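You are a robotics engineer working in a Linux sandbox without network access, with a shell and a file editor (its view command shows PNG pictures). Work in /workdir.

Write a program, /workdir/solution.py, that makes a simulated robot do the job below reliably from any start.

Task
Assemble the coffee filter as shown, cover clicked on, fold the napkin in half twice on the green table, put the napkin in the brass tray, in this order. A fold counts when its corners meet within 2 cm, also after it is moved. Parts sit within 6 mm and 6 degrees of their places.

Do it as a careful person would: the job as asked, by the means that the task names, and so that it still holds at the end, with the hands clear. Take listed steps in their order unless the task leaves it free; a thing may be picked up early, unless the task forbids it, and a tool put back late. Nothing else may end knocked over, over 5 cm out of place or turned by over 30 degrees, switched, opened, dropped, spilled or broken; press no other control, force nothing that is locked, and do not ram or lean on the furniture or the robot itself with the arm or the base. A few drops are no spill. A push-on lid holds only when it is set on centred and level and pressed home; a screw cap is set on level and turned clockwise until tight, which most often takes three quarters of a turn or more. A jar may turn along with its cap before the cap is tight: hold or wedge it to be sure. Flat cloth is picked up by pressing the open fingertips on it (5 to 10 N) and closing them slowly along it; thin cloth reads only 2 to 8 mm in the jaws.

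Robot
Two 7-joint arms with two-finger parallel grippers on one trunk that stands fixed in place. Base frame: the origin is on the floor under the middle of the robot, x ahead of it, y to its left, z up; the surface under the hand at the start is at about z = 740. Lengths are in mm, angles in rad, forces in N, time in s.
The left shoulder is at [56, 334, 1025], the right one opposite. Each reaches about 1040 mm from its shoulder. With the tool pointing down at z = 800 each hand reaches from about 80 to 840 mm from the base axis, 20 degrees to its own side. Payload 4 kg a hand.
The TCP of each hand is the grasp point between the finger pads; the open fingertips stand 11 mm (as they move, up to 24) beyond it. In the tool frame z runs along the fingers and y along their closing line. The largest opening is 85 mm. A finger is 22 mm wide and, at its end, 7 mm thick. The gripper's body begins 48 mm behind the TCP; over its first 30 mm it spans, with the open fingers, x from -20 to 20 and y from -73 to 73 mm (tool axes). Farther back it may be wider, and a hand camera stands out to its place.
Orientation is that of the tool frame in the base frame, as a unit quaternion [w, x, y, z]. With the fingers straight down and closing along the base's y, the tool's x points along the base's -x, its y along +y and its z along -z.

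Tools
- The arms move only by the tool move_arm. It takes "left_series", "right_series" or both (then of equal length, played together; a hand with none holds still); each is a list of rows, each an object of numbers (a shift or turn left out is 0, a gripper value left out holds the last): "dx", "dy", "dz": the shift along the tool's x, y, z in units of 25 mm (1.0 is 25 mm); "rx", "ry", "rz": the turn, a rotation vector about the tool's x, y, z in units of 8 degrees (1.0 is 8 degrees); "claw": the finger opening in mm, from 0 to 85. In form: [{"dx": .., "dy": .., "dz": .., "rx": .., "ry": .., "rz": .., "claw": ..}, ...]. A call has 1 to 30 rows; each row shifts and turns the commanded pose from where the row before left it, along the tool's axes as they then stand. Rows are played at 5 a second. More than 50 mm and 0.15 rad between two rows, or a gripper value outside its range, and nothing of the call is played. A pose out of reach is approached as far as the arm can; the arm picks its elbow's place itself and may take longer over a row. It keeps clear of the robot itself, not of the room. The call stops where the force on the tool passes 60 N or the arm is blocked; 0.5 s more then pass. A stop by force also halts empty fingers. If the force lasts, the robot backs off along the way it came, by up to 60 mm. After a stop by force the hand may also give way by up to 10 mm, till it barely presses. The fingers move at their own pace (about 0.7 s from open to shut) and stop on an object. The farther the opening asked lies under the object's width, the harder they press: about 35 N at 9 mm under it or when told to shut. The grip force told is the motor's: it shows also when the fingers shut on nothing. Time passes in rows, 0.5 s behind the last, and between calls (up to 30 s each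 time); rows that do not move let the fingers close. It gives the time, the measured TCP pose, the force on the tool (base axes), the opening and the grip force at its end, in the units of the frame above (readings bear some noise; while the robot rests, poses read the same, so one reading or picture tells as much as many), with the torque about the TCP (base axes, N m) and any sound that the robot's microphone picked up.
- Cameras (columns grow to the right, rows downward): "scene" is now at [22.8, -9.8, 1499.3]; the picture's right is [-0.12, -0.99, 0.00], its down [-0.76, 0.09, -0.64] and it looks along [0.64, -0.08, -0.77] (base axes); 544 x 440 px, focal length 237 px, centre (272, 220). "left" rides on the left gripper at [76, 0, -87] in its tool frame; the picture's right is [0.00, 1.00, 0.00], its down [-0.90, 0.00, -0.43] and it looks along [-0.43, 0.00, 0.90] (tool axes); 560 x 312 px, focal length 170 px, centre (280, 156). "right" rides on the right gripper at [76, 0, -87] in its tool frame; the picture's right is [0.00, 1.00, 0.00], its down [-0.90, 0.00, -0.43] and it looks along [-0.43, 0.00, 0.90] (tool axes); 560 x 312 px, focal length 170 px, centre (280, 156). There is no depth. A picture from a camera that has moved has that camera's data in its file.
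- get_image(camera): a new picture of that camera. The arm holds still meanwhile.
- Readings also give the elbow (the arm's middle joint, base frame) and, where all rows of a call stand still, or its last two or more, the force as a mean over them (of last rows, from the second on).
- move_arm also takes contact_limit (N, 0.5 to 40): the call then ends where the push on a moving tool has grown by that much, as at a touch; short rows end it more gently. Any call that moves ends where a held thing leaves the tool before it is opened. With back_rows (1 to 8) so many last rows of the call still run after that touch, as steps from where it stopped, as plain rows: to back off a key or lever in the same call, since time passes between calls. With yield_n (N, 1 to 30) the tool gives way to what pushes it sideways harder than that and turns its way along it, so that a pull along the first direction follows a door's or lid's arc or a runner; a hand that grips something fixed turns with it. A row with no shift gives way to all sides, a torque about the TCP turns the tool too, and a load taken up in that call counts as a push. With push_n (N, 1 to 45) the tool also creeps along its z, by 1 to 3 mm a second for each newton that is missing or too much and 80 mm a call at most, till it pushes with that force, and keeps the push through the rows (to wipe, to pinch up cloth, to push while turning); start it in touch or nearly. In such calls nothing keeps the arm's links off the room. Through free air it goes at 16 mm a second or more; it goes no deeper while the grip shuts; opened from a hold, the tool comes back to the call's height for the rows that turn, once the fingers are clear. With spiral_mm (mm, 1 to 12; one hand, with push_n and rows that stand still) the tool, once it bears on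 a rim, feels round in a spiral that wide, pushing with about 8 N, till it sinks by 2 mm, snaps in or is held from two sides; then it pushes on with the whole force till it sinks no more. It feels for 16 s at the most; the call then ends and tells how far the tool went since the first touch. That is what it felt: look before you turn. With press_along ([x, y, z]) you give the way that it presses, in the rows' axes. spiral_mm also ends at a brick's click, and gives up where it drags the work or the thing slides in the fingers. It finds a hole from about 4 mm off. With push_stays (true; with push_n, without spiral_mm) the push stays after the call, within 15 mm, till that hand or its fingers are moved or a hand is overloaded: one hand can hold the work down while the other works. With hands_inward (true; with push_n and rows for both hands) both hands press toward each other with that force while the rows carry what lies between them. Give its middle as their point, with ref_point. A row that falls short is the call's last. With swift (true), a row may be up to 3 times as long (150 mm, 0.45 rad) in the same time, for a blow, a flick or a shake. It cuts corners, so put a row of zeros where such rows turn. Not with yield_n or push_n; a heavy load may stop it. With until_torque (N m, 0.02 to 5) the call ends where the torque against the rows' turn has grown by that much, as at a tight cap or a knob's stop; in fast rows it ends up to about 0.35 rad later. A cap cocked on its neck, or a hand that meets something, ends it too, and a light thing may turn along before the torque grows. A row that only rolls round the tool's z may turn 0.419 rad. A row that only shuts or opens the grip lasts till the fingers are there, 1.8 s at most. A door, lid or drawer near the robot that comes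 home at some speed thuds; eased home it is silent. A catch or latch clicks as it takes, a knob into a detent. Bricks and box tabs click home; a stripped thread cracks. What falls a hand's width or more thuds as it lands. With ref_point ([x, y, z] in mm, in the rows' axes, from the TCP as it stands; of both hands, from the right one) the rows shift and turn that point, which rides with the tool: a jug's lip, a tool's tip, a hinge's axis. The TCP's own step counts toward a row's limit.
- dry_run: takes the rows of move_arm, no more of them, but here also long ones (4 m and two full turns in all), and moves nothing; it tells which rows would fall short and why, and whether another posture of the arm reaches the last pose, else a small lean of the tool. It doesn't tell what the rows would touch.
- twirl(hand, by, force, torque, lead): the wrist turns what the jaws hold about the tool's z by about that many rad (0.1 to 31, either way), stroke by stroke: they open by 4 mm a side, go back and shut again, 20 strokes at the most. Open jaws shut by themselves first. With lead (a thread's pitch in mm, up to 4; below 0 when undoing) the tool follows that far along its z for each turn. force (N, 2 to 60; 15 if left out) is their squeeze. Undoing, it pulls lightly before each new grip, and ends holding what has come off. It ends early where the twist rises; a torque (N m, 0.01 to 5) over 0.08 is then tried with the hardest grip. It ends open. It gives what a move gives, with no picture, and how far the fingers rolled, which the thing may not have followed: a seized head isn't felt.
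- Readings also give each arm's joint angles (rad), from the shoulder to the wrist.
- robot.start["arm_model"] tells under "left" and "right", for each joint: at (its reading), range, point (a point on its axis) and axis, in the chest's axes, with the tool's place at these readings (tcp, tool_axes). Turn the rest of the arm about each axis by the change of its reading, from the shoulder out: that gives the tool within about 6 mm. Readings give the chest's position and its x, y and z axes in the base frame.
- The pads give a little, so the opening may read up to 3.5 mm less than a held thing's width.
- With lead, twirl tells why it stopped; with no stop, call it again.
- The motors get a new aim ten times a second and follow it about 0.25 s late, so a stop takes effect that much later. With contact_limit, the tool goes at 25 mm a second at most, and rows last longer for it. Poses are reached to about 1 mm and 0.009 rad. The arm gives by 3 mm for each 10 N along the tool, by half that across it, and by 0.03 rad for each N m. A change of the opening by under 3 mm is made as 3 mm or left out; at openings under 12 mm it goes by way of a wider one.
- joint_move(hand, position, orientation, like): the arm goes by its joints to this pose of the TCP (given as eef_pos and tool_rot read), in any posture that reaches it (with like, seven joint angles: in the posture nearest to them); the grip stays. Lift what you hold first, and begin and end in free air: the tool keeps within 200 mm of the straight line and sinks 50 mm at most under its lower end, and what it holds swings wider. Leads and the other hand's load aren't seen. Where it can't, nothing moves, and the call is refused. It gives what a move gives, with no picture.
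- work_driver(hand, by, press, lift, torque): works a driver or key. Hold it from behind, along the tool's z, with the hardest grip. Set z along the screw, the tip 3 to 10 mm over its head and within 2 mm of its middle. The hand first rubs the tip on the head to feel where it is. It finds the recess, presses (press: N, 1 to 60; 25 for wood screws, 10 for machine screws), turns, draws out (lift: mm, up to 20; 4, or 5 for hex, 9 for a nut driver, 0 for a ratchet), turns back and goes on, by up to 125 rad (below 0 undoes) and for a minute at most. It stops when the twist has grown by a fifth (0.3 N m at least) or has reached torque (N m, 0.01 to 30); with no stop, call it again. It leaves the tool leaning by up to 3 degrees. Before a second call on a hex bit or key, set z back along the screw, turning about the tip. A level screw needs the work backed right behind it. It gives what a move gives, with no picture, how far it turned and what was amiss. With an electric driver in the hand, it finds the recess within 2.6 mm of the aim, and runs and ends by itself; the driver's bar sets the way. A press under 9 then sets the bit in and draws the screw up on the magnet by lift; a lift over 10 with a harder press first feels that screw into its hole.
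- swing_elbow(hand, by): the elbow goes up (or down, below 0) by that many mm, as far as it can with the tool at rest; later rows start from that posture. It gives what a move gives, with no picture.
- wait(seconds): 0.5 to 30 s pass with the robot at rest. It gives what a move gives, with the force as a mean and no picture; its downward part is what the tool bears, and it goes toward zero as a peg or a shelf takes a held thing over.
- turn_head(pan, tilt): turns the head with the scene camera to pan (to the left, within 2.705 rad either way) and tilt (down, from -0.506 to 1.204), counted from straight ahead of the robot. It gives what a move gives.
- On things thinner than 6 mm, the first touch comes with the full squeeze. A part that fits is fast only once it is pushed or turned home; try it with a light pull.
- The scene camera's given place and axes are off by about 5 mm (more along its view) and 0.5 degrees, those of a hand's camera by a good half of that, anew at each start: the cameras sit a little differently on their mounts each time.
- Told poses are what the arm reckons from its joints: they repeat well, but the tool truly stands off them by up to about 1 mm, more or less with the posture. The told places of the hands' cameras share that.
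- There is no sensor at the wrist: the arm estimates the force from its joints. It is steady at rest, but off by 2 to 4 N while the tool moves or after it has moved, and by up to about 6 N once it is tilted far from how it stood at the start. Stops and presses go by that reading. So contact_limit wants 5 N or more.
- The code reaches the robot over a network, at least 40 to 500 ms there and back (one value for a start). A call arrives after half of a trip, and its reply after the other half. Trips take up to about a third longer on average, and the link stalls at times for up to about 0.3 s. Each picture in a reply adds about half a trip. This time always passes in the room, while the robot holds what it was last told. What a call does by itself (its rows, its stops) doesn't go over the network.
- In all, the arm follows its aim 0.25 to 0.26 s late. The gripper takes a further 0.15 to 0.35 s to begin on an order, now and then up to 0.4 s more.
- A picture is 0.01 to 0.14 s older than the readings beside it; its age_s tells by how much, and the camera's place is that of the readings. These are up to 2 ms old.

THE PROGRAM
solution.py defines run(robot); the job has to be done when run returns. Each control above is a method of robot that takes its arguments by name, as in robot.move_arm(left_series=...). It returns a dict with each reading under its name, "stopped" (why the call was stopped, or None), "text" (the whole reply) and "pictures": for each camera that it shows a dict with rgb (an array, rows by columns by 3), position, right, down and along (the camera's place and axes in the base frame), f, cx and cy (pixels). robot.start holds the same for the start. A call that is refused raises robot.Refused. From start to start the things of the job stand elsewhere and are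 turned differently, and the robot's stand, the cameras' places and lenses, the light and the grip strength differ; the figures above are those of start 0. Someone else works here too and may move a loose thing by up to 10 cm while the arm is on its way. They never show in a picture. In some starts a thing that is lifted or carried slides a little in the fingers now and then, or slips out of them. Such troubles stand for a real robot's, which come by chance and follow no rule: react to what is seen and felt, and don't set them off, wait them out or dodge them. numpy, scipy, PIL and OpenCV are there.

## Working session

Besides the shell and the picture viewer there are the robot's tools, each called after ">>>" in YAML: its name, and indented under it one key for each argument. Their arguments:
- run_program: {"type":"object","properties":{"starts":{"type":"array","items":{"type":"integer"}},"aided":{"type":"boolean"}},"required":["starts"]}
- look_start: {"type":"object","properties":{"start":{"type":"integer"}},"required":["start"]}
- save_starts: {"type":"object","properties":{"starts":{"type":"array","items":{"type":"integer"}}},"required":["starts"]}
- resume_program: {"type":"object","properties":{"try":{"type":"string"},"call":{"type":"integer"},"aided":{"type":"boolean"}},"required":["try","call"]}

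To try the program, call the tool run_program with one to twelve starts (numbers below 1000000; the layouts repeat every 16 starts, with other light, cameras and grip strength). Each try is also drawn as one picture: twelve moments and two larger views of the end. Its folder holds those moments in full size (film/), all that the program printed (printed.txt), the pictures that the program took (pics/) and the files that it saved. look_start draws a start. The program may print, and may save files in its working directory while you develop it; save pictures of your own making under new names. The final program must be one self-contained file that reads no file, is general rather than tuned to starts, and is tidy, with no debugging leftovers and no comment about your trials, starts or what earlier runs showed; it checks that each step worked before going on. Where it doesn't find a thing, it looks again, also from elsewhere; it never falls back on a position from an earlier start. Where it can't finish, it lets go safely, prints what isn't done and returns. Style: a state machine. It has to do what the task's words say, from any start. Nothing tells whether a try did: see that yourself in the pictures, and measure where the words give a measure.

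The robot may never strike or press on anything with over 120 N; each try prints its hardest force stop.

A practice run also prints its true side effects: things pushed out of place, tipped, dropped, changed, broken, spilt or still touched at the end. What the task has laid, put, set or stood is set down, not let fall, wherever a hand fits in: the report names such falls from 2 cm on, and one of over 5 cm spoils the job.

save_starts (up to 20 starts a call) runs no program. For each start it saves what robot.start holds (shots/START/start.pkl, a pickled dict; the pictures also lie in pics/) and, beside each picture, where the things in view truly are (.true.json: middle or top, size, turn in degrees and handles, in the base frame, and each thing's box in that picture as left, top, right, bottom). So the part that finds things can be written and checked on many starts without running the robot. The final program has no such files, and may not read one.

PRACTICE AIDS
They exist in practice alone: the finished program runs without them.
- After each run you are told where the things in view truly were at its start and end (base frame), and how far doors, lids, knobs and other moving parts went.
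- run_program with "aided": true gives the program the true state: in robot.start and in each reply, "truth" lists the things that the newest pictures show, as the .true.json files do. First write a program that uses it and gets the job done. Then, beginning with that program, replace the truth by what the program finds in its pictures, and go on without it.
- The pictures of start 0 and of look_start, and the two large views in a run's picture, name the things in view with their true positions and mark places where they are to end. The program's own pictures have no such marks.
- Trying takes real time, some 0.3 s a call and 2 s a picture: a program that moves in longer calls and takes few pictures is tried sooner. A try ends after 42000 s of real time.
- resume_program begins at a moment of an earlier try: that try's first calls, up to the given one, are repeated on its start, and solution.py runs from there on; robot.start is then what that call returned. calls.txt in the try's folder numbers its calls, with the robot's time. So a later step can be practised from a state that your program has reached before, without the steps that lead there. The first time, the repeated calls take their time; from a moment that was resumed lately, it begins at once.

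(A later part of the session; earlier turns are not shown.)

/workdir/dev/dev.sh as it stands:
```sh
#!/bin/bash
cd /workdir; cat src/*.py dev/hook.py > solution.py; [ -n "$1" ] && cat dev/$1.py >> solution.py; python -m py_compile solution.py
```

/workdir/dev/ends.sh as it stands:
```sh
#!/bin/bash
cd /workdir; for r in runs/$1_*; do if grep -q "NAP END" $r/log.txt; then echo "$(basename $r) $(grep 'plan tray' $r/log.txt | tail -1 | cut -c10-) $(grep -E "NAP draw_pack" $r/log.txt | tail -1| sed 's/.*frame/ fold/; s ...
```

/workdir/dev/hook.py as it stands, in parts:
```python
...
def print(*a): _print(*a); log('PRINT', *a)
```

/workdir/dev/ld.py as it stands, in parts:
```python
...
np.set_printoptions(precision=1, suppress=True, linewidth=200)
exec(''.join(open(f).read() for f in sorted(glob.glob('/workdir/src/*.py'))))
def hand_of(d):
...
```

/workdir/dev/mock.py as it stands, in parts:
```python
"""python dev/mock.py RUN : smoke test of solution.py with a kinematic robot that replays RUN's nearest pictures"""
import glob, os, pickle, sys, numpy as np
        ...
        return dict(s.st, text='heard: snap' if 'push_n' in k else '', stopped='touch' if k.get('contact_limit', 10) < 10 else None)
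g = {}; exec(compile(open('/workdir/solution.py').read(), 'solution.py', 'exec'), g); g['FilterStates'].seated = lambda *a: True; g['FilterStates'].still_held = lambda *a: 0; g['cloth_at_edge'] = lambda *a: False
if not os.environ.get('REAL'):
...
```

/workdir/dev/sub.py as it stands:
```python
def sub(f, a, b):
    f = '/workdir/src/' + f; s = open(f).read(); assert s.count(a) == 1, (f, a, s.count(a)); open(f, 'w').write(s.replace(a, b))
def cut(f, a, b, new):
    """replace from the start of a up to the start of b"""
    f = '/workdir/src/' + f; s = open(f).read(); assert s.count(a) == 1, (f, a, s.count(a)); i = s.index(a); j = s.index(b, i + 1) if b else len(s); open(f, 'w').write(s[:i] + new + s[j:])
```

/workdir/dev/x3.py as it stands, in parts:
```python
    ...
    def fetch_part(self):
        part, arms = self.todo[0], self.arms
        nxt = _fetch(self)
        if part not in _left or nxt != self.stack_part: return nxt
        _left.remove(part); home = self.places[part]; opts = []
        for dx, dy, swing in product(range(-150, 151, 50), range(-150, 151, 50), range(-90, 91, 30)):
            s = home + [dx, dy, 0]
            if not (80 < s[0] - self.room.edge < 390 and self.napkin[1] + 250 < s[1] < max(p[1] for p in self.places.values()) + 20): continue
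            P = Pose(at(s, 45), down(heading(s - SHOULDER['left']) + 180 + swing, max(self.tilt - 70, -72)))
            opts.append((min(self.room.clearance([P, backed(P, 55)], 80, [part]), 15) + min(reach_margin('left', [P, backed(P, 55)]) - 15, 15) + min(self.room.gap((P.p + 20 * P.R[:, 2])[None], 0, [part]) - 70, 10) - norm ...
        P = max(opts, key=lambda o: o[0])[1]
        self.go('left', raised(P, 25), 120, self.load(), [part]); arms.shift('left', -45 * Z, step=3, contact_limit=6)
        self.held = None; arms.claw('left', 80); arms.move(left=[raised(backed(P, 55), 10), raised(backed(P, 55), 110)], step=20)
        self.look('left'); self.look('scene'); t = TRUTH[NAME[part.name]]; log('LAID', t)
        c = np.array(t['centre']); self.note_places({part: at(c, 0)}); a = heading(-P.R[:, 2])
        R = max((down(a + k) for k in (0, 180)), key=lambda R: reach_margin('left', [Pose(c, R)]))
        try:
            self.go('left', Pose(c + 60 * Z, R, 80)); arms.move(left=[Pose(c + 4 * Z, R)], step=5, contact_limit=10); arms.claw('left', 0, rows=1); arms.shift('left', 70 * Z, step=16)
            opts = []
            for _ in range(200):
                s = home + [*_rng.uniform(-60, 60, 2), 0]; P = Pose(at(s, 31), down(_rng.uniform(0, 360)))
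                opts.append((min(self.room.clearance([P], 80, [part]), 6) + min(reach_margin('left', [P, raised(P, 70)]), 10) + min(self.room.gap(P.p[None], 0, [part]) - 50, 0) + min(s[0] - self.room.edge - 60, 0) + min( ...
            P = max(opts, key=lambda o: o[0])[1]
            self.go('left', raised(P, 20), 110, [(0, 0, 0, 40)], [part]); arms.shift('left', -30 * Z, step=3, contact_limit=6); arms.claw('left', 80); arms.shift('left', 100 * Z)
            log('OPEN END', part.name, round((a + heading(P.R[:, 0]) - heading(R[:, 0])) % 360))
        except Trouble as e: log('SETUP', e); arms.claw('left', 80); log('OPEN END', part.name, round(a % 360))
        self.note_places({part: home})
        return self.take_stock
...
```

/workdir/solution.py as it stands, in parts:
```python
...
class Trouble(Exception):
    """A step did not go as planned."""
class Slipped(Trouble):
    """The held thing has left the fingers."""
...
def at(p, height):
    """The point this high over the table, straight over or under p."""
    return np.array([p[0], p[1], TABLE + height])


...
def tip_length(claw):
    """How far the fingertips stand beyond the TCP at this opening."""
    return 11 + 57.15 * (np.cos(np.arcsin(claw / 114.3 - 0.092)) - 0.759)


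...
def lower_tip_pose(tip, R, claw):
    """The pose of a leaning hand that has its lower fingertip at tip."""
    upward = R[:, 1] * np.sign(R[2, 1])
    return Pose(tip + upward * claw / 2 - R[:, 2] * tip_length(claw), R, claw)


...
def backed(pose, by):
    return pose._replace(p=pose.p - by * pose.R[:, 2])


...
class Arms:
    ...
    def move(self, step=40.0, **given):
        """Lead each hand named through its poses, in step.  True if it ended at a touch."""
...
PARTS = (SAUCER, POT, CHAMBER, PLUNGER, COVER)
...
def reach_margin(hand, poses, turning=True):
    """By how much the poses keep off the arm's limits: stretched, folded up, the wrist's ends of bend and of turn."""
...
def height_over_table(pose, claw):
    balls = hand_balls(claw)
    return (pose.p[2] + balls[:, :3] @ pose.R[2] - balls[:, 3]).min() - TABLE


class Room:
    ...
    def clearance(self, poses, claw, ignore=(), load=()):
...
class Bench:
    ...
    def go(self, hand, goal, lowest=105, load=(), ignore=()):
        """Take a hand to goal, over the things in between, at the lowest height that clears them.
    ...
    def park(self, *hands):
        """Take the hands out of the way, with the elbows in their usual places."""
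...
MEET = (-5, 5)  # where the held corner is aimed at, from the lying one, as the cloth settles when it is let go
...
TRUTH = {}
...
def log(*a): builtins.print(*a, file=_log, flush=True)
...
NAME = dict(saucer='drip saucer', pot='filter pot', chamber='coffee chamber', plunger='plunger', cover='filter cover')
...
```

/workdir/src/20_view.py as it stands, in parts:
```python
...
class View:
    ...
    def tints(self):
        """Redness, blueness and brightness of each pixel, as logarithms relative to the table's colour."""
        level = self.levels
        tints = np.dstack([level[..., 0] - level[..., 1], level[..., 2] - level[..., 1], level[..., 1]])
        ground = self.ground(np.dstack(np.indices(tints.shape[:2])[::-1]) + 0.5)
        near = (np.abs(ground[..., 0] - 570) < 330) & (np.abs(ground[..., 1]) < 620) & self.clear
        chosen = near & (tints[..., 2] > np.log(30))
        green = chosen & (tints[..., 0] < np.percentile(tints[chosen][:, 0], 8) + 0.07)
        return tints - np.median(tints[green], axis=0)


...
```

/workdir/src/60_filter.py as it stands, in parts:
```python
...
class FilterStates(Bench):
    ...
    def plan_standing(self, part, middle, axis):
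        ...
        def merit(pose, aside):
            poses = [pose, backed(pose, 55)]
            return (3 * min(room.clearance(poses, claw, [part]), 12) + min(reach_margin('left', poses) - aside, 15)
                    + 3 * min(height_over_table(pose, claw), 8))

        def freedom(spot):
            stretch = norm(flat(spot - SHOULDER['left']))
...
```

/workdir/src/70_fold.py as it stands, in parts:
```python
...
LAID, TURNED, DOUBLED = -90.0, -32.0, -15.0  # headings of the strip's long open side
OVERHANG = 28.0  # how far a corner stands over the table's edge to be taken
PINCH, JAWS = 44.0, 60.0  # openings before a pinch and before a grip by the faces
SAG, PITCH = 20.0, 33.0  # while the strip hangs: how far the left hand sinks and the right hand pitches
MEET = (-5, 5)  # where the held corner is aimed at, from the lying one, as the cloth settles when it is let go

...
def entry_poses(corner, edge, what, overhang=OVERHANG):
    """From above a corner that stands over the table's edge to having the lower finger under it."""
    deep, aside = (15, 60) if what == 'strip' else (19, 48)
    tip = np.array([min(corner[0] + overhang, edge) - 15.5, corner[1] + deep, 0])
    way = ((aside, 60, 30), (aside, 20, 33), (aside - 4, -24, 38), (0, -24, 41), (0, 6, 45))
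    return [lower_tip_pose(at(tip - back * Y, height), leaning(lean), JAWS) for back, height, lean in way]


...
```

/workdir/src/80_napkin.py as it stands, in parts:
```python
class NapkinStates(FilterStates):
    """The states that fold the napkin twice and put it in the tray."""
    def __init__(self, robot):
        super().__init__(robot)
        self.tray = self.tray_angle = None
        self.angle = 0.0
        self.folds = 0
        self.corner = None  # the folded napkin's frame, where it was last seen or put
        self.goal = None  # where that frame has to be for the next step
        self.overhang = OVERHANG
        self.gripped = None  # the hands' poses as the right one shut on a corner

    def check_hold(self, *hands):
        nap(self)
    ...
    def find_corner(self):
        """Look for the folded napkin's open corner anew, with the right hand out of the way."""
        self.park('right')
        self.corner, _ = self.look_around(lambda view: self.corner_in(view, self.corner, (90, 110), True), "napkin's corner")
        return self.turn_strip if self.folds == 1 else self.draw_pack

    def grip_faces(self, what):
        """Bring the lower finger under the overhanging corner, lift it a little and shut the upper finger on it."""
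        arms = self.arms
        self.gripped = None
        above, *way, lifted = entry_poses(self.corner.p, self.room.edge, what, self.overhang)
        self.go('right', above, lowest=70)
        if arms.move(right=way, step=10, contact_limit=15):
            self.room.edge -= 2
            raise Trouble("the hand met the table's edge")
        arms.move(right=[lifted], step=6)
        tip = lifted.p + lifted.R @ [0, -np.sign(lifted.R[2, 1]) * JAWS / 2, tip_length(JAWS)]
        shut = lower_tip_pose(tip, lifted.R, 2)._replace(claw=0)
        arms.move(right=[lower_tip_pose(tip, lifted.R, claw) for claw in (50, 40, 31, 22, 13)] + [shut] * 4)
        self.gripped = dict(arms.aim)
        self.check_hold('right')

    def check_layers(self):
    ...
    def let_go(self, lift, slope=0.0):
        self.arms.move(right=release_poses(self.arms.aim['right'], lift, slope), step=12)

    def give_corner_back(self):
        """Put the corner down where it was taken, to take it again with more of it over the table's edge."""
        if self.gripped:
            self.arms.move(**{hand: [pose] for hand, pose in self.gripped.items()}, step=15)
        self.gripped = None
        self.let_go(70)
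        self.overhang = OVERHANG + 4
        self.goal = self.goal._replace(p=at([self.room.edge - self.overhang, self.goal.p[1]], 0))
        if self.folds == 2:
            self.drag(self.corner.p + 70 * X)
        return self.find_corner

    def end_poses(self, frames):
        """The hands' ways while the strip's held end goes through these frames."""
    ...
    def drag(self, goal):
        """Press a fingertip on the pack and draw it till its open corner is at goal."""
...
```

```bash
cd /workdir; grep -B16 -A22 "PRINT grip_pack" runs/069_start38/log.txt | cut -c1-250; echo; grep -m1 -B8 -A14 "PRINT fetch_part: the arm was stopped" runs/069_start109/log.txt | cut -c1-220
```

```text
NAP draw_pack:1615 in seen frame 3 -3 2 | 17 1 1 | 11 3 1 | 5 4 1 seen 2 142 ang -16 vs guess -9 2 spread 14
#143 move_arm 231.4 go:833 drag:1604  r [292.6, 152.6, 813.7] F[-1.3, 1.1, -1.2] w30.0 g0.0
#144 move_arm 232.3 drag:1605 draw_pack:1619  r [291.7, 152.3, 782.3] F[-0.7, -0.7, -0.9] w30.0 g0.1
#145 move_arm 234.3 drag:1606 draw_pack:1619 {'contact_limit': 6} r [292.2, 152.8, 772.0] F[-0.5, 0.8, 0.6] w30.0 g0.1
    | stopped in row 7 (right hand): the force on the tool changed by as much as was asked; the commanded pose now lies on the row's line, as far along as the tool got
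#146 move_arm 236.3 drag:1608 draw_pack:1619  r [262.5, 106.5, 772.3] F[-0.9, 1.4, 1.4] w30.0 g0.0
#147 move_arm 237.2 drag:1610 draw_pack:1619  r [263.2, 106.4, 801.1] F[-1.1, 1.1, -0.5] w30.0 g0.1
#148 move_arm 238.1 go:832 grip_faces:1533  r [262.5, 106.6, 809.4] F[-0.6, 0.8, -1.8] w30.0 g0.1
#149 move_arm 239.5 go:833 grip_faces:1533  r [194.6, 82.8, 831.7] F[-0.6, 0.4, -1.4] w60.1 g0.0
#150 move_arm 245.0 grip_faces:1534 grip_pack:1624 {'contact_limit': 15} r [193.8, 125.2, 749.5] F[-0.5, 1.3, -1.3] w60.1 g0.0
#151 move_arm 246.8 grip_faces:1537 grip_pack:1624  r [194.5, 121.7, 780.7] F[-0.8, 1.0, -1.2] w60.1 g0.1
#152 move_arm 249.2 grip_faces:1540 grip_pack:1624  r [194.0, 98.3, 765.8] F[-0.8, 1.2, 1.7] w2.4 g32.2
NAP grip_faces:1542 w [85.3, 2.4] -17 96 28 | -9 91 0 | -10 101 21 | -16 102 21 spread 29
#153 move_arm 251.0 grip_pack:1626 g:1773  r [238.0, 121.0, 859.4] F[1.2, 0.8, -1.2] w2.4 g31.8
#154 PIC scene check_layers:1545 grip_pack:1627
at edge 0.8055555555555556
PRINT grip_pack: a layer of the napkin was left behind
#155 move_arm 253.3 give_corner_back:1554 run:1680  l [439.7, 559.8, 1009.1] F[-0.2, -0.4, 0.4] w85.3 g0.0 r [194.1, 98.3, 765.6] F[-1.0, 1.7, 1.9] w2.4 g32.2
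#156 move_arm 255.3 let_go:1549 give_corner_back:1556  r [194.4, 78.7, 769.6] F[-1.5, 0.3, -1.2] w16.4 g0.0
    | right hand out of reach, approached as far as the arm can: row 7 (row 7: joint 4 at its end (1 is at the shoulder); short by 4.0 mm and 0.0 rad)
#157 move_arm 256.1 let_go:1549 give_corner_back:1556  r [194.6, 77.8, 769.5] F[-1.2, 1.1, -2.5] w16.4 g0.2
    | right hand out of reach, approached as far as the arm can: row 1 (row 1: joint 4 at its end (1 is at the shoulder); short by 11.0 mm and 0.0 rad)
#158 move_arm 256.9 let_go:1549 give_corner_back:1556  r [194.8, 77.1, 770.3] F[-0.9, 1.1, -1.6] w16.4 g0.2
    | right hand out of reach, approached as far as the arm can: row 1 (row 1: joint 4 at its end (1 is at the shoulder); short by 16.0 mm and 0.0 rad)
#159 move_arm 258.6 let_go:1549 give_corner_back:1556  r [196.2, 75.5, 777.8] F[-0.2, 0.2, -0.1] w16.4 g0.1
    | right hand out of reach, approached as far as the arm can: row 1 (row 1: joint 4 at its end (1 is at the shoulder); short by 18.0 mm and 0.0 rad)
#160 move_arm 259.4 let_go:1549 give_corner_back:1556  r [197.1, 72.9, 786.2] F[-0.5, 0.4, -0.7] w16.4 g0.0
    | right hand out of reach, approached as far as the arm can: row 1 (row 1: joint 4 at its end (1 is at the shoulder); short by 21.0 mm and 0.0 rad)
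PRINT give_corner_back: a pose is out of reach
#161 move_arm 260.6 go:832 park:848  r [196.6, 72.8, 890.8] F[-0.7, 0.8, -1.6] w16.4 g0.1
#162 move_arm 265.9 go:833 park:848  r [431.2, -470.2, 1009.6] F[0.7, -0.6, -2.0] w85.3 g0.2
#163 joint_move 270.1 take_posture:215 park:851 {'hand': 'right', 'position': [430.0, -470.0, 1010.0], 'orientation': [0.0, 0.7071067811865477, 0.7071067811865475, 0.0], 'like': [-0.1, 0.25, 0.25, 1.7, -0.1, 1.2, 2.0]}
#164 PIC scene look_around:809 find_corner:1525
NAP find_corner:1525 w [85.3, 85.3] -23 91 5 | -13 89 0 | -15 96 0 | -21 98 2 spread 12
#165 turn_head 271.6 look_around:807 find_corner:1525 {'pan': 0.0, 'tilt': 0.85}
#166 PIC scene look_around:809 find_corner:1525
NAP find_corner:1525 w [85.3, 85.3] -23 91 5 | -13 89 0 | -15 96 0 | -21 98 2 spread 12
#167 turn_head 273.1 look_around:807 find_corner:1525 {'pan': 0.3, 'tilt': 0.95}
#168 PIC scene look_around:809 find_corner:1525

#49 move_arm 97.7 fetch_part:1805 run:1680 {'contact_limit': 6} l [591.4, 443.2, 779.7] F[-0.9, -0.5, -0.2] w53.8 g40.4
    | stopped in row 13 (left hand): the force on the tool changed by as much as was asked; the commanded pose now lies on the row's line, as far along as the tool got
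#50 move_arm 99.5 fetch_part:1806 run:1680  l [591.4, 443.2, 779.7] F[-1.2, -0.3, -0.7] w80.0 g0.1
#51 move_arm 101.2 fetch_part:1806 run:1680  l [577.1, 472.5, 807.8] F[-0.1, -0.6, 0.2] w80.0 g0.0
    | the left forearm leant on something, up to 63 N
    | hardest press of base, trunk or arm so far: 62 N
    | stops so far: 1
    | stopped in row 6 (left hand): the arm was blocked (forearm on something outside); the commanded pose is now the measured one
PRINT fetch_part: the arm was stopped
#52 move_arm 103.0 set_down:1006 take_stock:1011  l [577.3, 472.6, 807.1] F[-0.6, -0.9, 0.7] w84.6 g0.0
    | the left forearm leant on something, up to 17 N
    | hardest press of base, trunk or arm so far: 62 N
    | stops so far: 1
#53 move_arm 104.1 rise:841 set_down:1007  l [576.4, 472.3, 818.2] F[0.1, -1.5, -0.6] w84.6 g0.1
    | the left forearm leant on something, up to 38 N
    | hardest press of base, trunk or arm so far: 62 N
    | stops so far: 2
    | stopped in row 2 (left hand): the arm was blocked; the commanded pose is now the measured one
PRINT take_stock: the arm was stopped
#54 move_arm 105.4 set_down:1006 take_stock:1011  l [576.5, 472.0, 818.6] F[0.3, -1.2, 0.0] w84.6 g0.1
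    | hardest press of base, trunk or arm so far: 62 N
    | stops so far: 2
#55 move_arm 106.6 rise:841 set_down:1007  l [576.8, 471.6, 891.7] F[-0.4, -0.9, 0.2] w84.6 g0.1
```

```bash
cd /workdir; for r in runs/06[789]_*; do grep "NAP grip_faces" $r/log.txt | head -2 | sed 's/NAP grip_faces:[0-9]* w \[[0-9.]*, //; s/spread.*//' | awk -v r=$(basename $r) '{printf "%s %s| ", (NR==1? r:""), $0} END {if (NR) print ""}'; done | awk '{print $1, "strip w", $2, "x", $3, $15, "z", $5, $17, " pack w", $19, "x", $20, $24, $28, $32, "y", $21-$25, $29-$25, $33-$25}'; grep -E "stand_up|lying|evidence|OPEN END|plan standing|PRINT" runs/069_start10[014]/log.txt | grep -v "^runs.*#" | cut -c6-130
```

```text
067_start16 strip w 1.9] x -18 -17 z 29 21  pack w 3.2] x -15 -21 -22 -12 y -2 -2 2
067_start17 strip w 1.5] x -15 -14 z 27 20  pack w 2.7] x -14 -15 -19 -11 y -2 -1 3
067_start19 strip w 2.1] x -16 -13 z 24 20  pack w 2.7] x -22 -17 -23 -19 y -1 1 5
067_start20 strip w 1.7] x -7 -8 z 29 25  pack w 3.1] x -20 -24 -26 -22 y -8 -2 -1
067_start23 strip w 2.0] x -12 -11 z 33 24  pack w  x     y 0 0 0
067_start24 strip w 2.0] x -20 -15 z 23 18  pack w  x     y 0 0 0
067_start25 strip w 1.7] x -11 -10 z 30 23  pack w 2.8] x -16 -19 -21 -15 y -7 -2 0
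067_start26 strip w 1.7] x -12 -12 z 26 23  pack w 2.6] x -13 -24 -24 -13 y -9 -7 -4
067_start28 strip w 2.1] x -20 -16 z 27 20  pack w 3.1] x -12 -11 -20 -13 y -9 -5 -3
067_start30 strip w 2.1] x -18 -14 z 24 19  pack w  x     y 0 0 0
068_start18 strip w 1.6] x -13 -12 z 28 23  pack w 2.8] x -22 -18 -24 -22 y -7 0 -1
068_start23 strip w 1.6] x -13 -13 z 27 22  pack w 2.8] x -23 -18 -22 -21 y -7 0 -1
068_start24 strip w 2.0] x -14 -10 z 26 20  pack w 2.7] x -22 -11 -16 -16 y -2 0 3
068_start29 strip w 2.0] x -10 -10 z 32 25  pack w 4.0] x -26 -17 -20 -23 y -10 0 -3
068_start30 strip w 2.1] x -19 -15 z 24 19  pack w 2.8] x -22 -6 -12 -17 y 1 1 5
068_start31 strip w 1.6] x -17 -14 z 29 20  pack w 2.9] x -24 -21 -24 -23 y -9 1 0
069_start100 strip w 2.1] x -20 -17 z 27 20  pack w 2.7] x -24 -12 -18 -20 y -2 2 3
069_start101 strip w 2.1] x -21 -17 z 23 19  pack w 2.7] x -25 -13 -19 -22 y -1 1 3
069_start104 strip w 2.1] x -18 -14 z 25 19  pack w 2.7] x -20 -9 -15 -16 y -4 -1 2
069_start32 strip w 2.0] x -20 -16 z 25 20  pack w 2.3] x -22 -8 -14 -19 y -5 0 1
069_start34 strip w 1.4] x -19 -16 z 26 19  pack w 2.5] x -20 -9 -15 -17 y -5 1 2
069_start35 strip w 2.0] x -17 -15 z 25 20  pack w 2.8] x -21 -15 -20 -18 y -4 -1 1
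069_start36 strip w 1.6] x -14 -14 z 28 22  pack w 2.9] x -23 -16 -19 -21 y -5 -1 1
069_start37 strip w 1.5] x -16 -14 z 26 20  pack w 2.9] x -25 -16 -21 -23 y -4 1 3
069_start38 strip w 2.0] x -20 -17 z 25 19  pack w 2.4] x -17 -9 -10 -16 y 5 10 11
069_start39 strip w 1.8] x -9 -9 z 30 23  pack w 2.8] x -24 -22 -24 -24 y -7 -1 2
069_start43 strip w 1.9] x -20 -16 z 24 19  pack w 2.7] x -24 -12 -18 -20 y 0 0 4
069_start100/log.txt:OPEN END pot 181
069_start100/log.txt:lying [702.22473966 407.53508911 766.7       ] 0.0 1.2292379
069_start100/log.txt:lying [701.42473966 407.53508911 766.7       ] 0.0 1.2385811 {'name': 'filter pot', 'centre': [702.0, 40
069_start100/log.txt:evidence [np.float32(-0.28), np.float32(-0.25)]
069_start100/log.txt:plan standing 162.24638077339935
069_start100/log.txt:lying [473.66578813 429.74736127 766.7       ] 103.0 1.1027207
069_start100/log.txt:lying [473.66578813 429.74736127 766.7       ] 103.0 1.0867484 {'name': 'filter pot', 'centre': [473.0, 
069_start100/log.txt:evidence [np.float32(0.49), np.float32(0.51)]
069_start100/log.txt:plan standing 194.09452526748402
069_start100/log.txt:PRINT The filter is assembled, and the napkin lies folded in the tray.
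069_start101/log.txt:OPEN END chamber 245
069_start101/log.txt:lying [731.44655082 426.51932983 766.4       ] 65.5 1.1418128
069_start101/log.txt:lying [731.44655082 426.51932983 766.4       ] 64.0 1.1279501 {'name': 'coffee chamber', 'centre': [731.
069_start101/log.txt:evidence [np.float32(-0.06), np.float32(-0.09)]
069_start101/log.txt:plan standing 188.94920114454078
069_start101/log.txt:PRINT The filter is assembled, and the napkin lies folded in the tray.
069_start104/log.txt:OPEN END pot 78
069_start104/log.txt:lying [589.81945088 503.64640808 766.7       ] 77.0 1.2047446
069_start104/log.txt:lying [589.81945088 503.64640808 766.7       ] 77.0 1.2129474 {'name': 'filter pot', 'centre': [590.0, 5
069_start104/log.txt:evidence [np.float32(0.29), np.float32(0.34)]
069_start104/log.txt:plan standing 168.58373338981988
069_start104/log.txt:lying [614.51061466 491.35388564 766.7       ] 107.0 1.179612
069_start104/log.txt:lying [614.51061466 491.35388564 766.7       ] 107.0 1.1892672 {'name': 'filter pot', 'centre': [615.0, 
069_start104/log.txt:evidence [np.float32(-0.6), np.float32(-0.63)]
069_start104/log.txt:plan standing 193.25403376167353
069_start104/log.txt:PRINT The filter is assembled, and the napkin lies folded in the tray.
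```

```bash
cd /workdir; grep -A1 -E "stand_up|take_stock" runs/069_start109/log.txt | grep -B1 -E "leant|stopped in" | cut -c1-200 | sed -n 8,32p;  grep -E "lying|evidence|plan standing" runs/069_start109/log.txt | cut -c1-200 | head -6; python - <<'E'
exec(open('dev/ld.py').read())
import glob
print([f.split('/')[-1] for f in sorted(glob.glob('runs/069_start109/film/*'))])
E
```

```text
    | the left forearm leant on something, up to 8 N
--
#77 move_arm 162.1 go:833 stand_up:1122  l [578.3, 487.8, 854.5] F[-0.7, -0.3, -0.8] w78.0 g0.2
    | the left forearm leant on something, up to 33 N
--
#78 move_arm 163.7 set_down:1006 take_stock:1011  l [577.8, 488.2, 853.0] F[-0.7, -1.5, -0.4] w84.6 g0.0
    | the left forearm leant on something, up to 20 N
--
#80 move_arm 166.0 rise:841 take_stock:1012  l [577.3, 487.7, 896.9] F[-0.7, -0.7, -0.2] w84.6 g0.2
    | the left forearm leant on something, up to 37 N
--
#82 move_arm 168.6 rise:841 take_stock:1012  l [578.4, 487.5, 926.2] F[-1.6, -0.9, -0.8] w84.6 g0.0
    | the left forearm leant on something, up to 35 N
--
#103 move_arm 223.8 go:833 stand_up:1122  l [576.8, 483.1, 856.3] F[-0.9, -1.4, -1.4] w78.0 g0.0
    | the left forearm leant on something, up to 55 N
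--
#104 move_arm 225.6 set_down:1006 take_stock:1011  l [578.3, 483.3, 856.6] F[-0.9, -1.7, -1.6] w84.6 g0.1
    | the left forearm leant on something, up to 26 N
--
#108 move_arm 230.5 rise:841 take_stock:1012  l [577.1, 482.8, 954.5] F[-1.1, -1.0, -1.2] w84.6 g0.0
    | the left forearm leant on something, up to 18 N
--
#128 move_arm 287.5 go:833 stand_up:1122  l [574.9, 493.3, 849.9] F[-1.2, -0.9, -0.4] w78.0 g0.1
    | the left forearm leant on something, up to 61 N
lying [592.037758  444.2344696 766.4      ] 101.5 1.0062499
lying [592.037758  443.4344696 766.4      ] 101.5 0.99270326 {'name': 'coffee chamber', 'centre': [592.0, 443.0, 767.0], 'size': [54.0, 54.0, 66.0], 'yaw': -170.0, 'tilt': 90, 'foot_top_z': [731.0, 80
evidence [np.float32(0.1), np.float32(0.12)]
plan standing 193.9210292970716
lying [592.037758  444.2344696 766.4      ] 101.5 0.9924947
lying [592.037758  444.2344696 766.4      ] 101.5 0.992383 {'name': 'coffee chamber', 'centre': [592.0, 443.0, 767.0], 'size': [54.0, 54.0, 66.0], 'yaw': -170.0, 'tilt': 90, 'foot_top_z': [731.0, 803.
['00_0s.png', '01_20s.png', '02_38s.png', '03_54s.png', '04_76s.png', '05_98s.png', '06_116s.png', '07_155s.png', '08_189s.png', '09_216s.png', '10_257s.png', '11_303s.png']
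```

View /workdir/runs/069_start109/film.png

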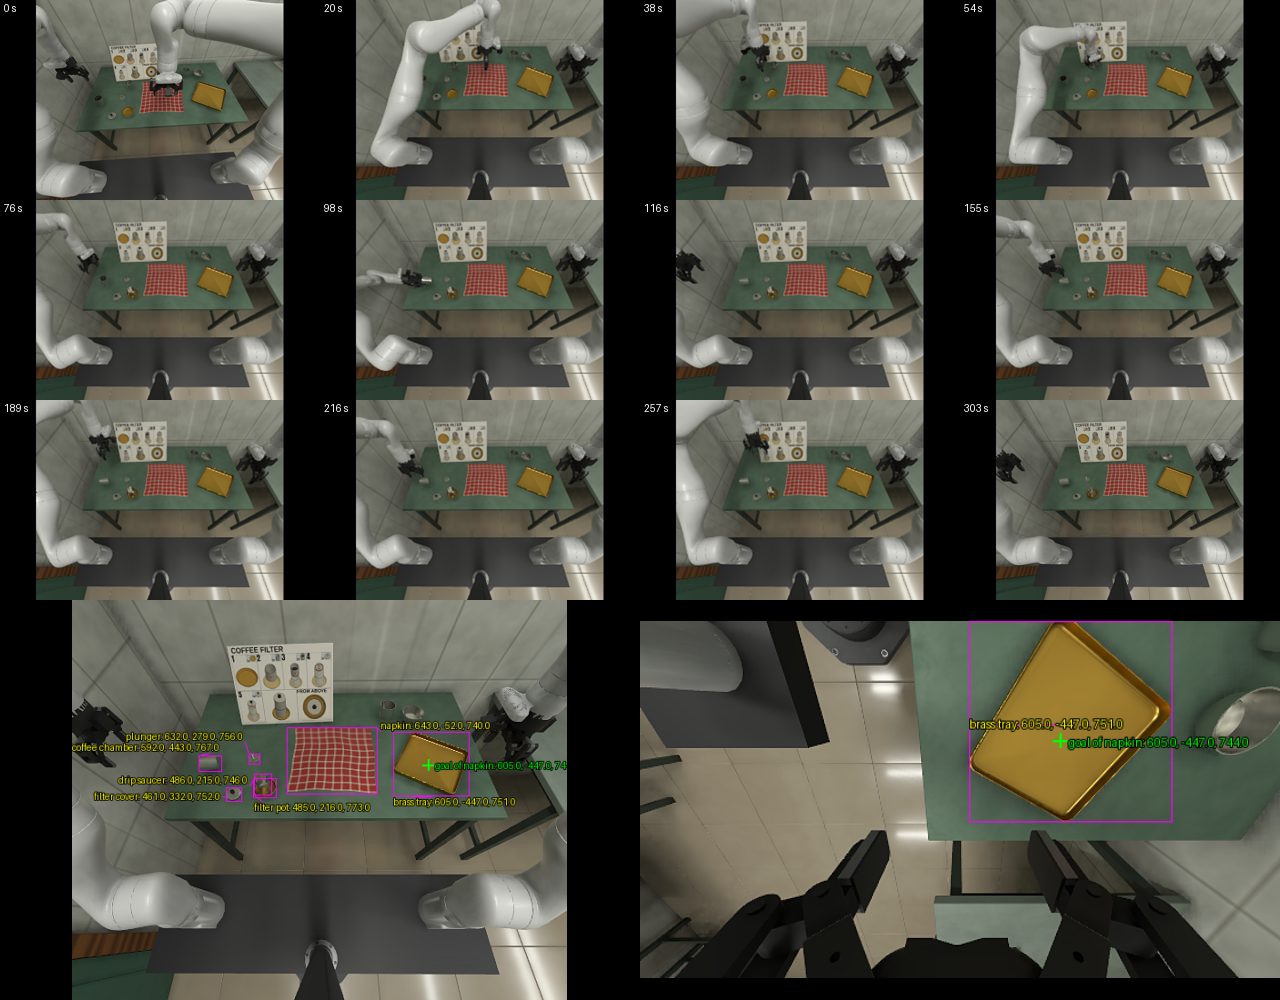

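```bash
cd /workdir; grep -l leant runs/06[5-9]*/log.txt; for r in runs/06[789]_*; do a=$(grep "NAP turn_strip" $r/log.txt | tail -1 | sed 's/.*frame//; s/|.*|.*|/|/; s/ang.*guess/g/; s/spread.*//'); [ -n "$a" ] && echo "$(basename $r) n=$(grep -c 'NAP turn_strip' $r/log.txt) e=$(grep -m1 '^edge' $r/log.txt | awk '{printf "%.1f", $2-$3}') $a => $(grep -m1 'NAP grip_faces' $r/log.txt | sed 's/.*\[[0-9.]*,//; s/|.*|.*|/|/; s/spread.*//') $(grep -m1 -B1 'NAP grip_faces' $r/log.txt | head -1 | sed 's/.* r \[\([0-9.]*\),.*/\1/' | awk -v e=$(grep -m1 '^edge' $r/log.txt | awk '{print $2}') '{printf "hand %.0f", $1-e}')"; done
```

```text
runs/068_start109/log.txt
runs/068_start112/log.txt
runs/069_start109/log.txt
067_start16 n=1 e=2.6  -1 -7 -3 | 3 1 -4 seen -29 -39 g -3 2  =>  1.9] -18 -47 29 | -17 -39 21  hand -17
067_start17 n=1 e=1.5  -2 -2 -3 | 3 5 -3 seen -29 73 g 2 -6  =>  1.5] -15 71 27 | -14 76 20  hand -16
067_start18 n=1 e=3.5  -3 -8 -3 | 2 0 -4 seen -28 122 g -2 3  =>  
067_start19 n=1 e=-2.0  -3 1 -6 | 4 4 -6 seen -29 112 g 2 -6  =>  2.1] -16 111 24 | -13 115 20  hand -16
067_start20 n=1 e=-0.6  -1 -4 -4 | 4 0 -4 seen -25 89 g 3 1  =>  1.7] -7 83 29 | -8 86 25  hand -13
067_start23 n=1 e=1.0  -1 -9 -5 | 2 0 -5 seen -27 152 g -3 5  =>  2.0] -12 143 33 | -11 151 24  hand -14
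067_start24 n=1 e=-0.9  -4 0 -5 | 3 4 -5 seen -28 151 g 3 -4  =>  2.0] -20 150 23 | -15 153 18  hand -14
067_start25 n=1 e=2.3  -3 -5 -1 | 3 2 -1 seen -26 134 g 2 0  =>  1.7] -11 128 30 | -10 134 23  hand -14
067_start26 n=1 e=1.2  -3 -1 -5 | 4 2 -5 seen -28 168 g 2 -3  =>  1.7] -12 163 26 | -12 166 23  hand -16
067_start28 n=1 e=0.9  -3 -5 -4 | 1 2 -5 seen -28 122 g 1 -2  =>  2.1] -20 118 27 | -16 124 20  hand -15
067_start30 n=1 e=-0.2  -6 1 -5 | 1 5 -5 seen -28 175 g 5 -8  =>  2.1] -18 175 24 | -14 179 19  hand -14
068_start18 n=1 e=-0.7  -1 -1 -5 | 6 2 -5 seen -30 118 g -2 -1  =>  1.6] -13 113 28 | -12 117 23  hand -17
068_start23 n=1 e=0.0  -2 -3 -5 | 4 -1 -5 seen -28 146 g 0 -1  =>  1.6] -13 142 27 | -13 146 22  hand -15
068_start24 n=1 e=-0.7  -5 0 -4 | 4 6 -5 seen -26 150 g 5 -5  =>  2.0] -14 148 26 | -10 152 20  hand -15
068_start29 n=2 e=-3.5  -3 -6 -8 | 3 1 -7 seen -27 -13 g 0 2  =>  2.0] -10 -20 32 | -10 -14 25  hand -14
068_start30 n=1 e=0.6  -8 -1 -3 | -1 5 -4 seen -25 176 g 7 -6  =>  2.1] -19 176 24 | -15 181 19  hand -15
068_start31 n=1 e=0.6  -4 -6 -4 | 2 2 -5 seen -27 174 g 1 -1  =>  1.6] -17 169 29 | -14 177 20  hand -16
069_start100 n=1 e=2.4  -5 -5 -3 | 1 2 -4 seen -28 85 g 1 -2  =>  2.1] -20 81 27 | -17 87 20  hand -15
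069_start101 n=1 e=1.1  -4 -2 -5 | 2 2 -5 seen -27 -9 g 3 -4  =>  2.1] -21 -9 23 | -17 -6 19  hand -16
069_start104 n=1 e=0.0  -5 -3 -3 | 4 4 -8 seen -26 153 g 4 -2  =>  2.1] -18 150 25 | -14 155 19  hand -16
069_start32 n=1 e=-1.3  -6 -3 -5 | 1 1 -5 seen -27 -46 g 2 -1  =>  2.0] -20 -49 25 | -16 -44 20  hand -16
069_start34 n=1 e=-0.9  -5 -6 -4 | 1 0 -5 seen -25 118 g 3 1  =>  1.4] -19 113 26 | -16 119 19  hand -16
069_start35 n=1 e=1.2  -2 -2 -4 | 5 3 -5 seen -30 115 g 0 -3  =>  2.0] -17 112 25 | -15 116 20  hand -18
069_start36 n=1 e=0.0  -2 -5 -4 | 5 1 -5 seen -28 85 g 1 -2  =>  1.6] -14 80 28 | -14 85 22  hand -16
069_start37 n=1 e=0.3  -5 -2 -4 | 2 2 -5 seen -27 -7 g 3 -2  =>  1.5] -16 -12 26 | -14 -7 20  hand -16
069_start38 n=1 e=0.1  -6 -5 -5 | -1 1 -5 seen -25 117 g 3 -1  =>  2.0] -20 113 25 | -17 118 19  hand -17
069_start39 n=1 e=0.6  -2 -5 -3 | 4 2 -4 seen -27 149 g 0 2  =>  1.8] -9 142 30 | -9 148 23  hand -15
069_start43 n=1 e=-0.6  -4 -1 -4 | 1 3 -5 seen -27 45 g 4 -4  =>  1.9] -20 44 24 | -16 48 19  hand -16
```

```bash
cd /workdir; grep -h "^final" runs/069_*/log.txt | cut -c1-110; python - <<'E'
exec(open('dev/sub.py').read())
sub('70_fold.py', 'MEET = (-5, 5)', 'MEET = (-1.5, 5)')
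sub('70_fold.py', 'OVERHANG = 28.0', 'OVERHANG = 30.0')
sub('60_filter.py', '''            poses = [pose, backed(pose, 55)]
            return (3 * min(room.clearance(poses, claw, [part]), 12) + min(reach_margin('left', poses) - aside, 15)
                    + 3 * min(height_over_table(pose, claw), 8))
''', '''            poses = [pose, backed(pose, 55)]
            sideways = backed(pose, 365).p[1] - self.napkin[1] - 680  # the wrist keeps off a wall beside the table
            return (3 * min(room.clearance(poses, claw, [part]), 12) + 3 * min(height_over_table(pose, claw), 8)
                    + min(reach_margin('left', poses) - aside, 15) - max(sideways, 0))
''')
sub('80_napkin.py', '''        self.gripped = None  # the hands' poses as the right one shut on a corner
''', '''        self.gripped = None  # the hands' poses as the right one shut on a corner
        self.retreat = []  # the right hand's way back from there
''')
sub('80_napkin.py', '''with the right hand out of the way."""
        self.park('right')
''', '''with the right hand out of the way."""
        if self.folds == 2 and self.corner.p[0] < self.room.edge:  # its sides show only against the table
            self.drag(self.corner.p + 70 * X)
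        self.park('right')
''')
cut('80_napkin.py', '''        self.gripped = None
        above, *way''', '''        self.gripped = dict(arms.aim)''', '''        above, *way, lifted = entry_poses(self.corner.p, self.room.edge, what, self.overhang)
        self.gripped, self.retreat = None, [above]
        self.go('right', above, lowest=70)
        if arms.move(right=way, step=10, contact_limit=15):
            self.room.edge -= 2
            raise Trouble("the hand met the table's edge")
        tip = lifted.p + lifted.R @ [0, -np.sign(lifted.R[2, 1]) * JAWS / 2, tip_length(JAWS)]
        shutting = [lower_tip_pose(tip, lifted.R, claw) for claw in (50, 40, 31, 22, 13)]
        self.retreat = [above, *way, lifted, *shutting][::-1]
        arms.move(right=[lifted], step=6)
        arms.move(right=shutting + [lower_tip_pose(tip, lifted.R, 2)._replace(claw=0)] * 4)
''')
cut('80_napkin.py', '''        self.gripped = None
        self.let_go(70)''', '''        return self.find_corner

    def end_poses''', '''        self.overhang = OVERHANG + 3
        self.goal = self.goal._replace(p=at([self.room.edge - self.overhang, self.goal.p[1]], 0))
        self.arms.move(right=self.retreat, step=10)
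''')
E
cat > dev/build.py <<'E'
import glob, re
lines = ''.join(open(f).read() for f in sorted(glob.glob('/workdir/src/*.py'))).split('\n')
keep = [l for l in lines if not re.match(r'\s*((log|cmp|nap|held)\(|for part in PARTS: cmp|if options.*: best = )', l)]
text = '\n'.join(keep)
assert not re.search(r'\b(log|cmp|nap)\(|TRUTH|NAME\[', text.replace('np.log(', ''))
compile(text, 'solution.py', 'exec')
open('/workdir/solution.py', 'w').write(text)
print(len(keep), 'lines;', sum(len(l) > 120 for l in keep), 'over 120; longest', max(map(len, keep)))
E
python dev/build.py; python -m pyflakes solution.py; python -m black --version; cat dev/mock.py | head -50
cat > dev/x4.py <<'E'

import os as _os
_S = int(_os.getcwd().split('start')[-1]) if 'start' in _os.getcwd() else 0
if 1000 <= _S < 4000:
    _done = []
    if _S < 3000:
        _check = NapkinStates.check_layers
        def check_layers(self):
            _check(self)
            if not _done and self.folds == _S // 1000: _done.append(1); raise Trouble('FORCED layer')
        NapkinStates.check_layers = check_layers
    else:
        _hold = NapkinStates.check_hold
        def check_hold(self, *hands):
            _hold(self, *hands); _done.append(1)
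            if len(_done) == 2: raise Slipped('FORCED slip')
        NapkinStates.check_hold = check_hold
E
```

```text
final [25.92711022 -5.88690058  0.        ] [187.77635193 177.74455261] [0. 0. 0.]
final [22.04705007 -4.58567562  0.        ] [187.93540955 187.9354248 ] [-0.13339735  0.55563995  0.        ]
final [20.54910587  1.1376225   0.        ] [190.83633423 172.74353027] [-1.82709092  0.81347329  0.        ]
final [  8.48670082 -16.9043808    0.        ] [177.8886261  194.54029846] [-0.38268343  0.92387953  0.       
final [7.36572013 8.60660267 0.        ] [180.30075073 173.93249512] [0.13052619 0.99144486 0.        ]
final [ 12.42164052 -21.23239004   0.        ] [180.63717651 189.93179321] [-0.95776842 -0.03235732  0.       
final [ 11.42580386 -13.42581984   0.        ] [185.09181213 179.45451355] [0. 0. 0.]
final [ 19.58671531 -13.01011906   0.        ] [189.93522644 186.72674561] [-0.79607407  0.17453826  0.       
final [ 6.70052198 -0.67486518  0.        ] [184.9566803 178.6736908] [0. 0. 0.]
final [19.98306663  2.96351222  0.        ] [192.80220032 174.12528992] [-0.96592583  0.25881905  0.        ]
1677 lines; 27 over 120; longest 135
"""python dev/mock.py RUN : smoke test of solution.py with a kinematic robot that replays RUN's nearest pictures"""
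import glob, os, pickle, sys, numpy as np
from scipy.spatial.transform import Rotation as Rot
run = sys.argv[1]; recs = [pickle.load(open(f, 'rb')) for r in sys.argv[1:] for f in sorted(glob.glob(f'/workdir/runs/{r}/*.pkl'))]
recs = [d for d in recs if 'pic' in d]
os.makedirs('/tmp/mock', exist_ok=True); os.chdir('/tmp/mock')
class Robot:
    class Refused(Exception): pass
    def __init__(s):
        s.start = pickle.load(open(f'/workdir/shots/{int(run.split("start")[1]) % 16}/start.pkl', 'rb')); s.st = dict(s.start); s.st['stopped'] = None; s.st['text'] = ''; s.n = 0
    def turn_head(s, **k): return dict(s.st)
    def joint_move(s, hand, like, **k): s.st[hand + '_joint angles'] = like; return dict(s.st)
    def wait(s, **k): return dict(s.st)
    def dry_run(s, **k): return dict(s.st, text='every row is in reach')
    def get_image(s, camera):
        c = [d for d in recs if d.get('cam', 'scene' if d['pic']['rgb'].shape[0] == 440 else 'x') == camera]
        if camera != 'scene':
            f = lambda d: np.linalg.norm(np.array(d['last'][camera + '_eef_pos']) - s.st[camera + '_eef_pos']) + 100 * (1 - abs(np.dot(d['last'][camera + '_tool_rot'], s.st[camera + '_tool_rot'])))
            c = [min(c, key=f)]
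        return dict(s.st, pictures={camera: c[0]['pic']}, truth=list(c[0]['truth'].values()))
    def move_arm(s, **k):
        s.n += 1; assert s.n < 900
        for h in ('left', 'right'):
            rows = k.get(h + '_series')
            if not rows: continue
            assert len(rows) <= 30
            p = np.array(s.st[h + '_eef_pos'], float); w, x, y, z = s.st[h + '_tool_rot']; R = Rot.from_quat([x, y, z, w])
            for r in rows:
                t = np.array([r['dx'], r['dy'], r['dz']]) * 25; a = np.radians(8) * np.array([r['rx'], r['ry'], r['rz']]); assert np.linalg.norm(t) <= 50 and np.linalg.norm(a) <= .15, r
                p = p + R.apply(t); R = R * Rot.from_rotvec(a)
                if 'claw' in r:
                    assert 0 <= r['claw'] <= 85; w0 = s.st[h + '_grip_width']; s.st[h + '_grip_width'] = r['claw'] or {78: 54, 36: 12, 40: 16}.get(round(w0), 2)
            x, y, z, w = R.as_quat(); s.st[h + '_eef_pos'] = np.round(p, 2).tolist(); s.st[h + '_tool_rot'] = [w, x, y, z]
        return dict(s.st, text='heard: snap' if 'push_n' in k else '', stopped='touch' if k.get('contact_limit', 10) < 10 else None)
g = {}; exec(compile(open('/workdir/solution.py').read(), 'solution.py', 'exec'), g); g['FilterStates'].seated = lambda *a: True; g['FilterStates'].still_held = lambda *a: 0; g['cloth_at_edge'] = lambda *a: False
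if not os.environ.get('REAL'):
    g['fit_corner'] = lambda o, c, *a, **k: c; g['pinch_point'] = lambda o, m, w: m + 150 * w
g['run'](Robot())
python3.13: No module named pyflakes
python3.13: No module named black
```

```bash
cd /workdir
sed -i 's/- norm(\[dx, dy\]) \/ 100, P))/- norm([dx, dy]) \/ 100 - max(backed(P, 365).p[1] - self.napkin[1] - 680, 0), P))/' dev/x3.py; cat dev/x3.py dev/x4.py > dev/x5.py; dev/dev.sh x5; python dev/mock.py 063_start1 | tail -2
cat solution.py > /tmp/keep.py; echo "
_S = 2001
" >> solution.py; sed -i "s/^_S = int(_os.*/_S = 2001/" solution.py; python dev/mock.py 063_start1 | head -3;  sed -i "s/^_S = 2001/_S = 1001/" solution.py; python dev/mock.py 063_start1 | head -3; cp /tmp/keep.py solution.py
```

```text
check_tray: the napkin does not lie folded
Not done: the napkin is not seen lying folded in the tray
grip_pack: FORCED layer
CRASH IndexError: index -1 is out of bounds for axis 0 with size 0
grip_strip: FORCED layer
check_tray: the napkin does not lie folded
check_tray: the napkin does not lie folded
```

```bash
cd /workdir; sed -i "s/^_S = int(_os.*/_S = 2001/" solution.py; python dev/mock.py 063_start1 >/dev/null; tail -22 /tmp/mock/log.txt | cut -c1-200; cp /tmp/keep.py solution.py
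```

```text
    return _quantile_unchecked(
        a, q, axis, out, overwrite_input, method, keepdims, weights)
    return _ureduce(a,
                    func=_quantile_ureduce_func,
    ...<5 lines>...
                    overwrite_input=overwrite_input,
                    method=method)
    r = func(a, **kwargs)
    result = _quantile(arr,
                       quantiles=q,
    ...<2 lines>...
                       out=out,
                       weights=wgt)
    slices_having_nans = np.isnan(arr[-1, ...])
                                  ~~~^^^^^^^^^
IndexError: index -1 is out of bounds for axis 0 with size 0

PRINT CRASH IndexError: index -1 is out of bounds for axis 0 with size 0
```

```bash
cd /workdir; python - <<'E'
exec(open('dev/sub.py').read())
sub('20_view.py', '''        chosen = near & (tints[..., 2] > np.log(30))
''', '''        chosen = near & (tints[..., 2] > np.log(30))
        if chosen.sum() < 100:
            raise Trouble(f'the {self.camera} camera does not show the table')
''')
E
dev/dev.sh x5; cp solution.py /tmp/keep.py; sed -i "s/^_S = int(_os.*/_S = 2001/" solution.py; python dev/mock.py 063_start1 | head -3; cp /tmp/keep.py solution.py
```

```text
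grip_pack: FORCED layer
draw_pack: the right camera does not show the table
draw_pack: the right camera does not show the table
```

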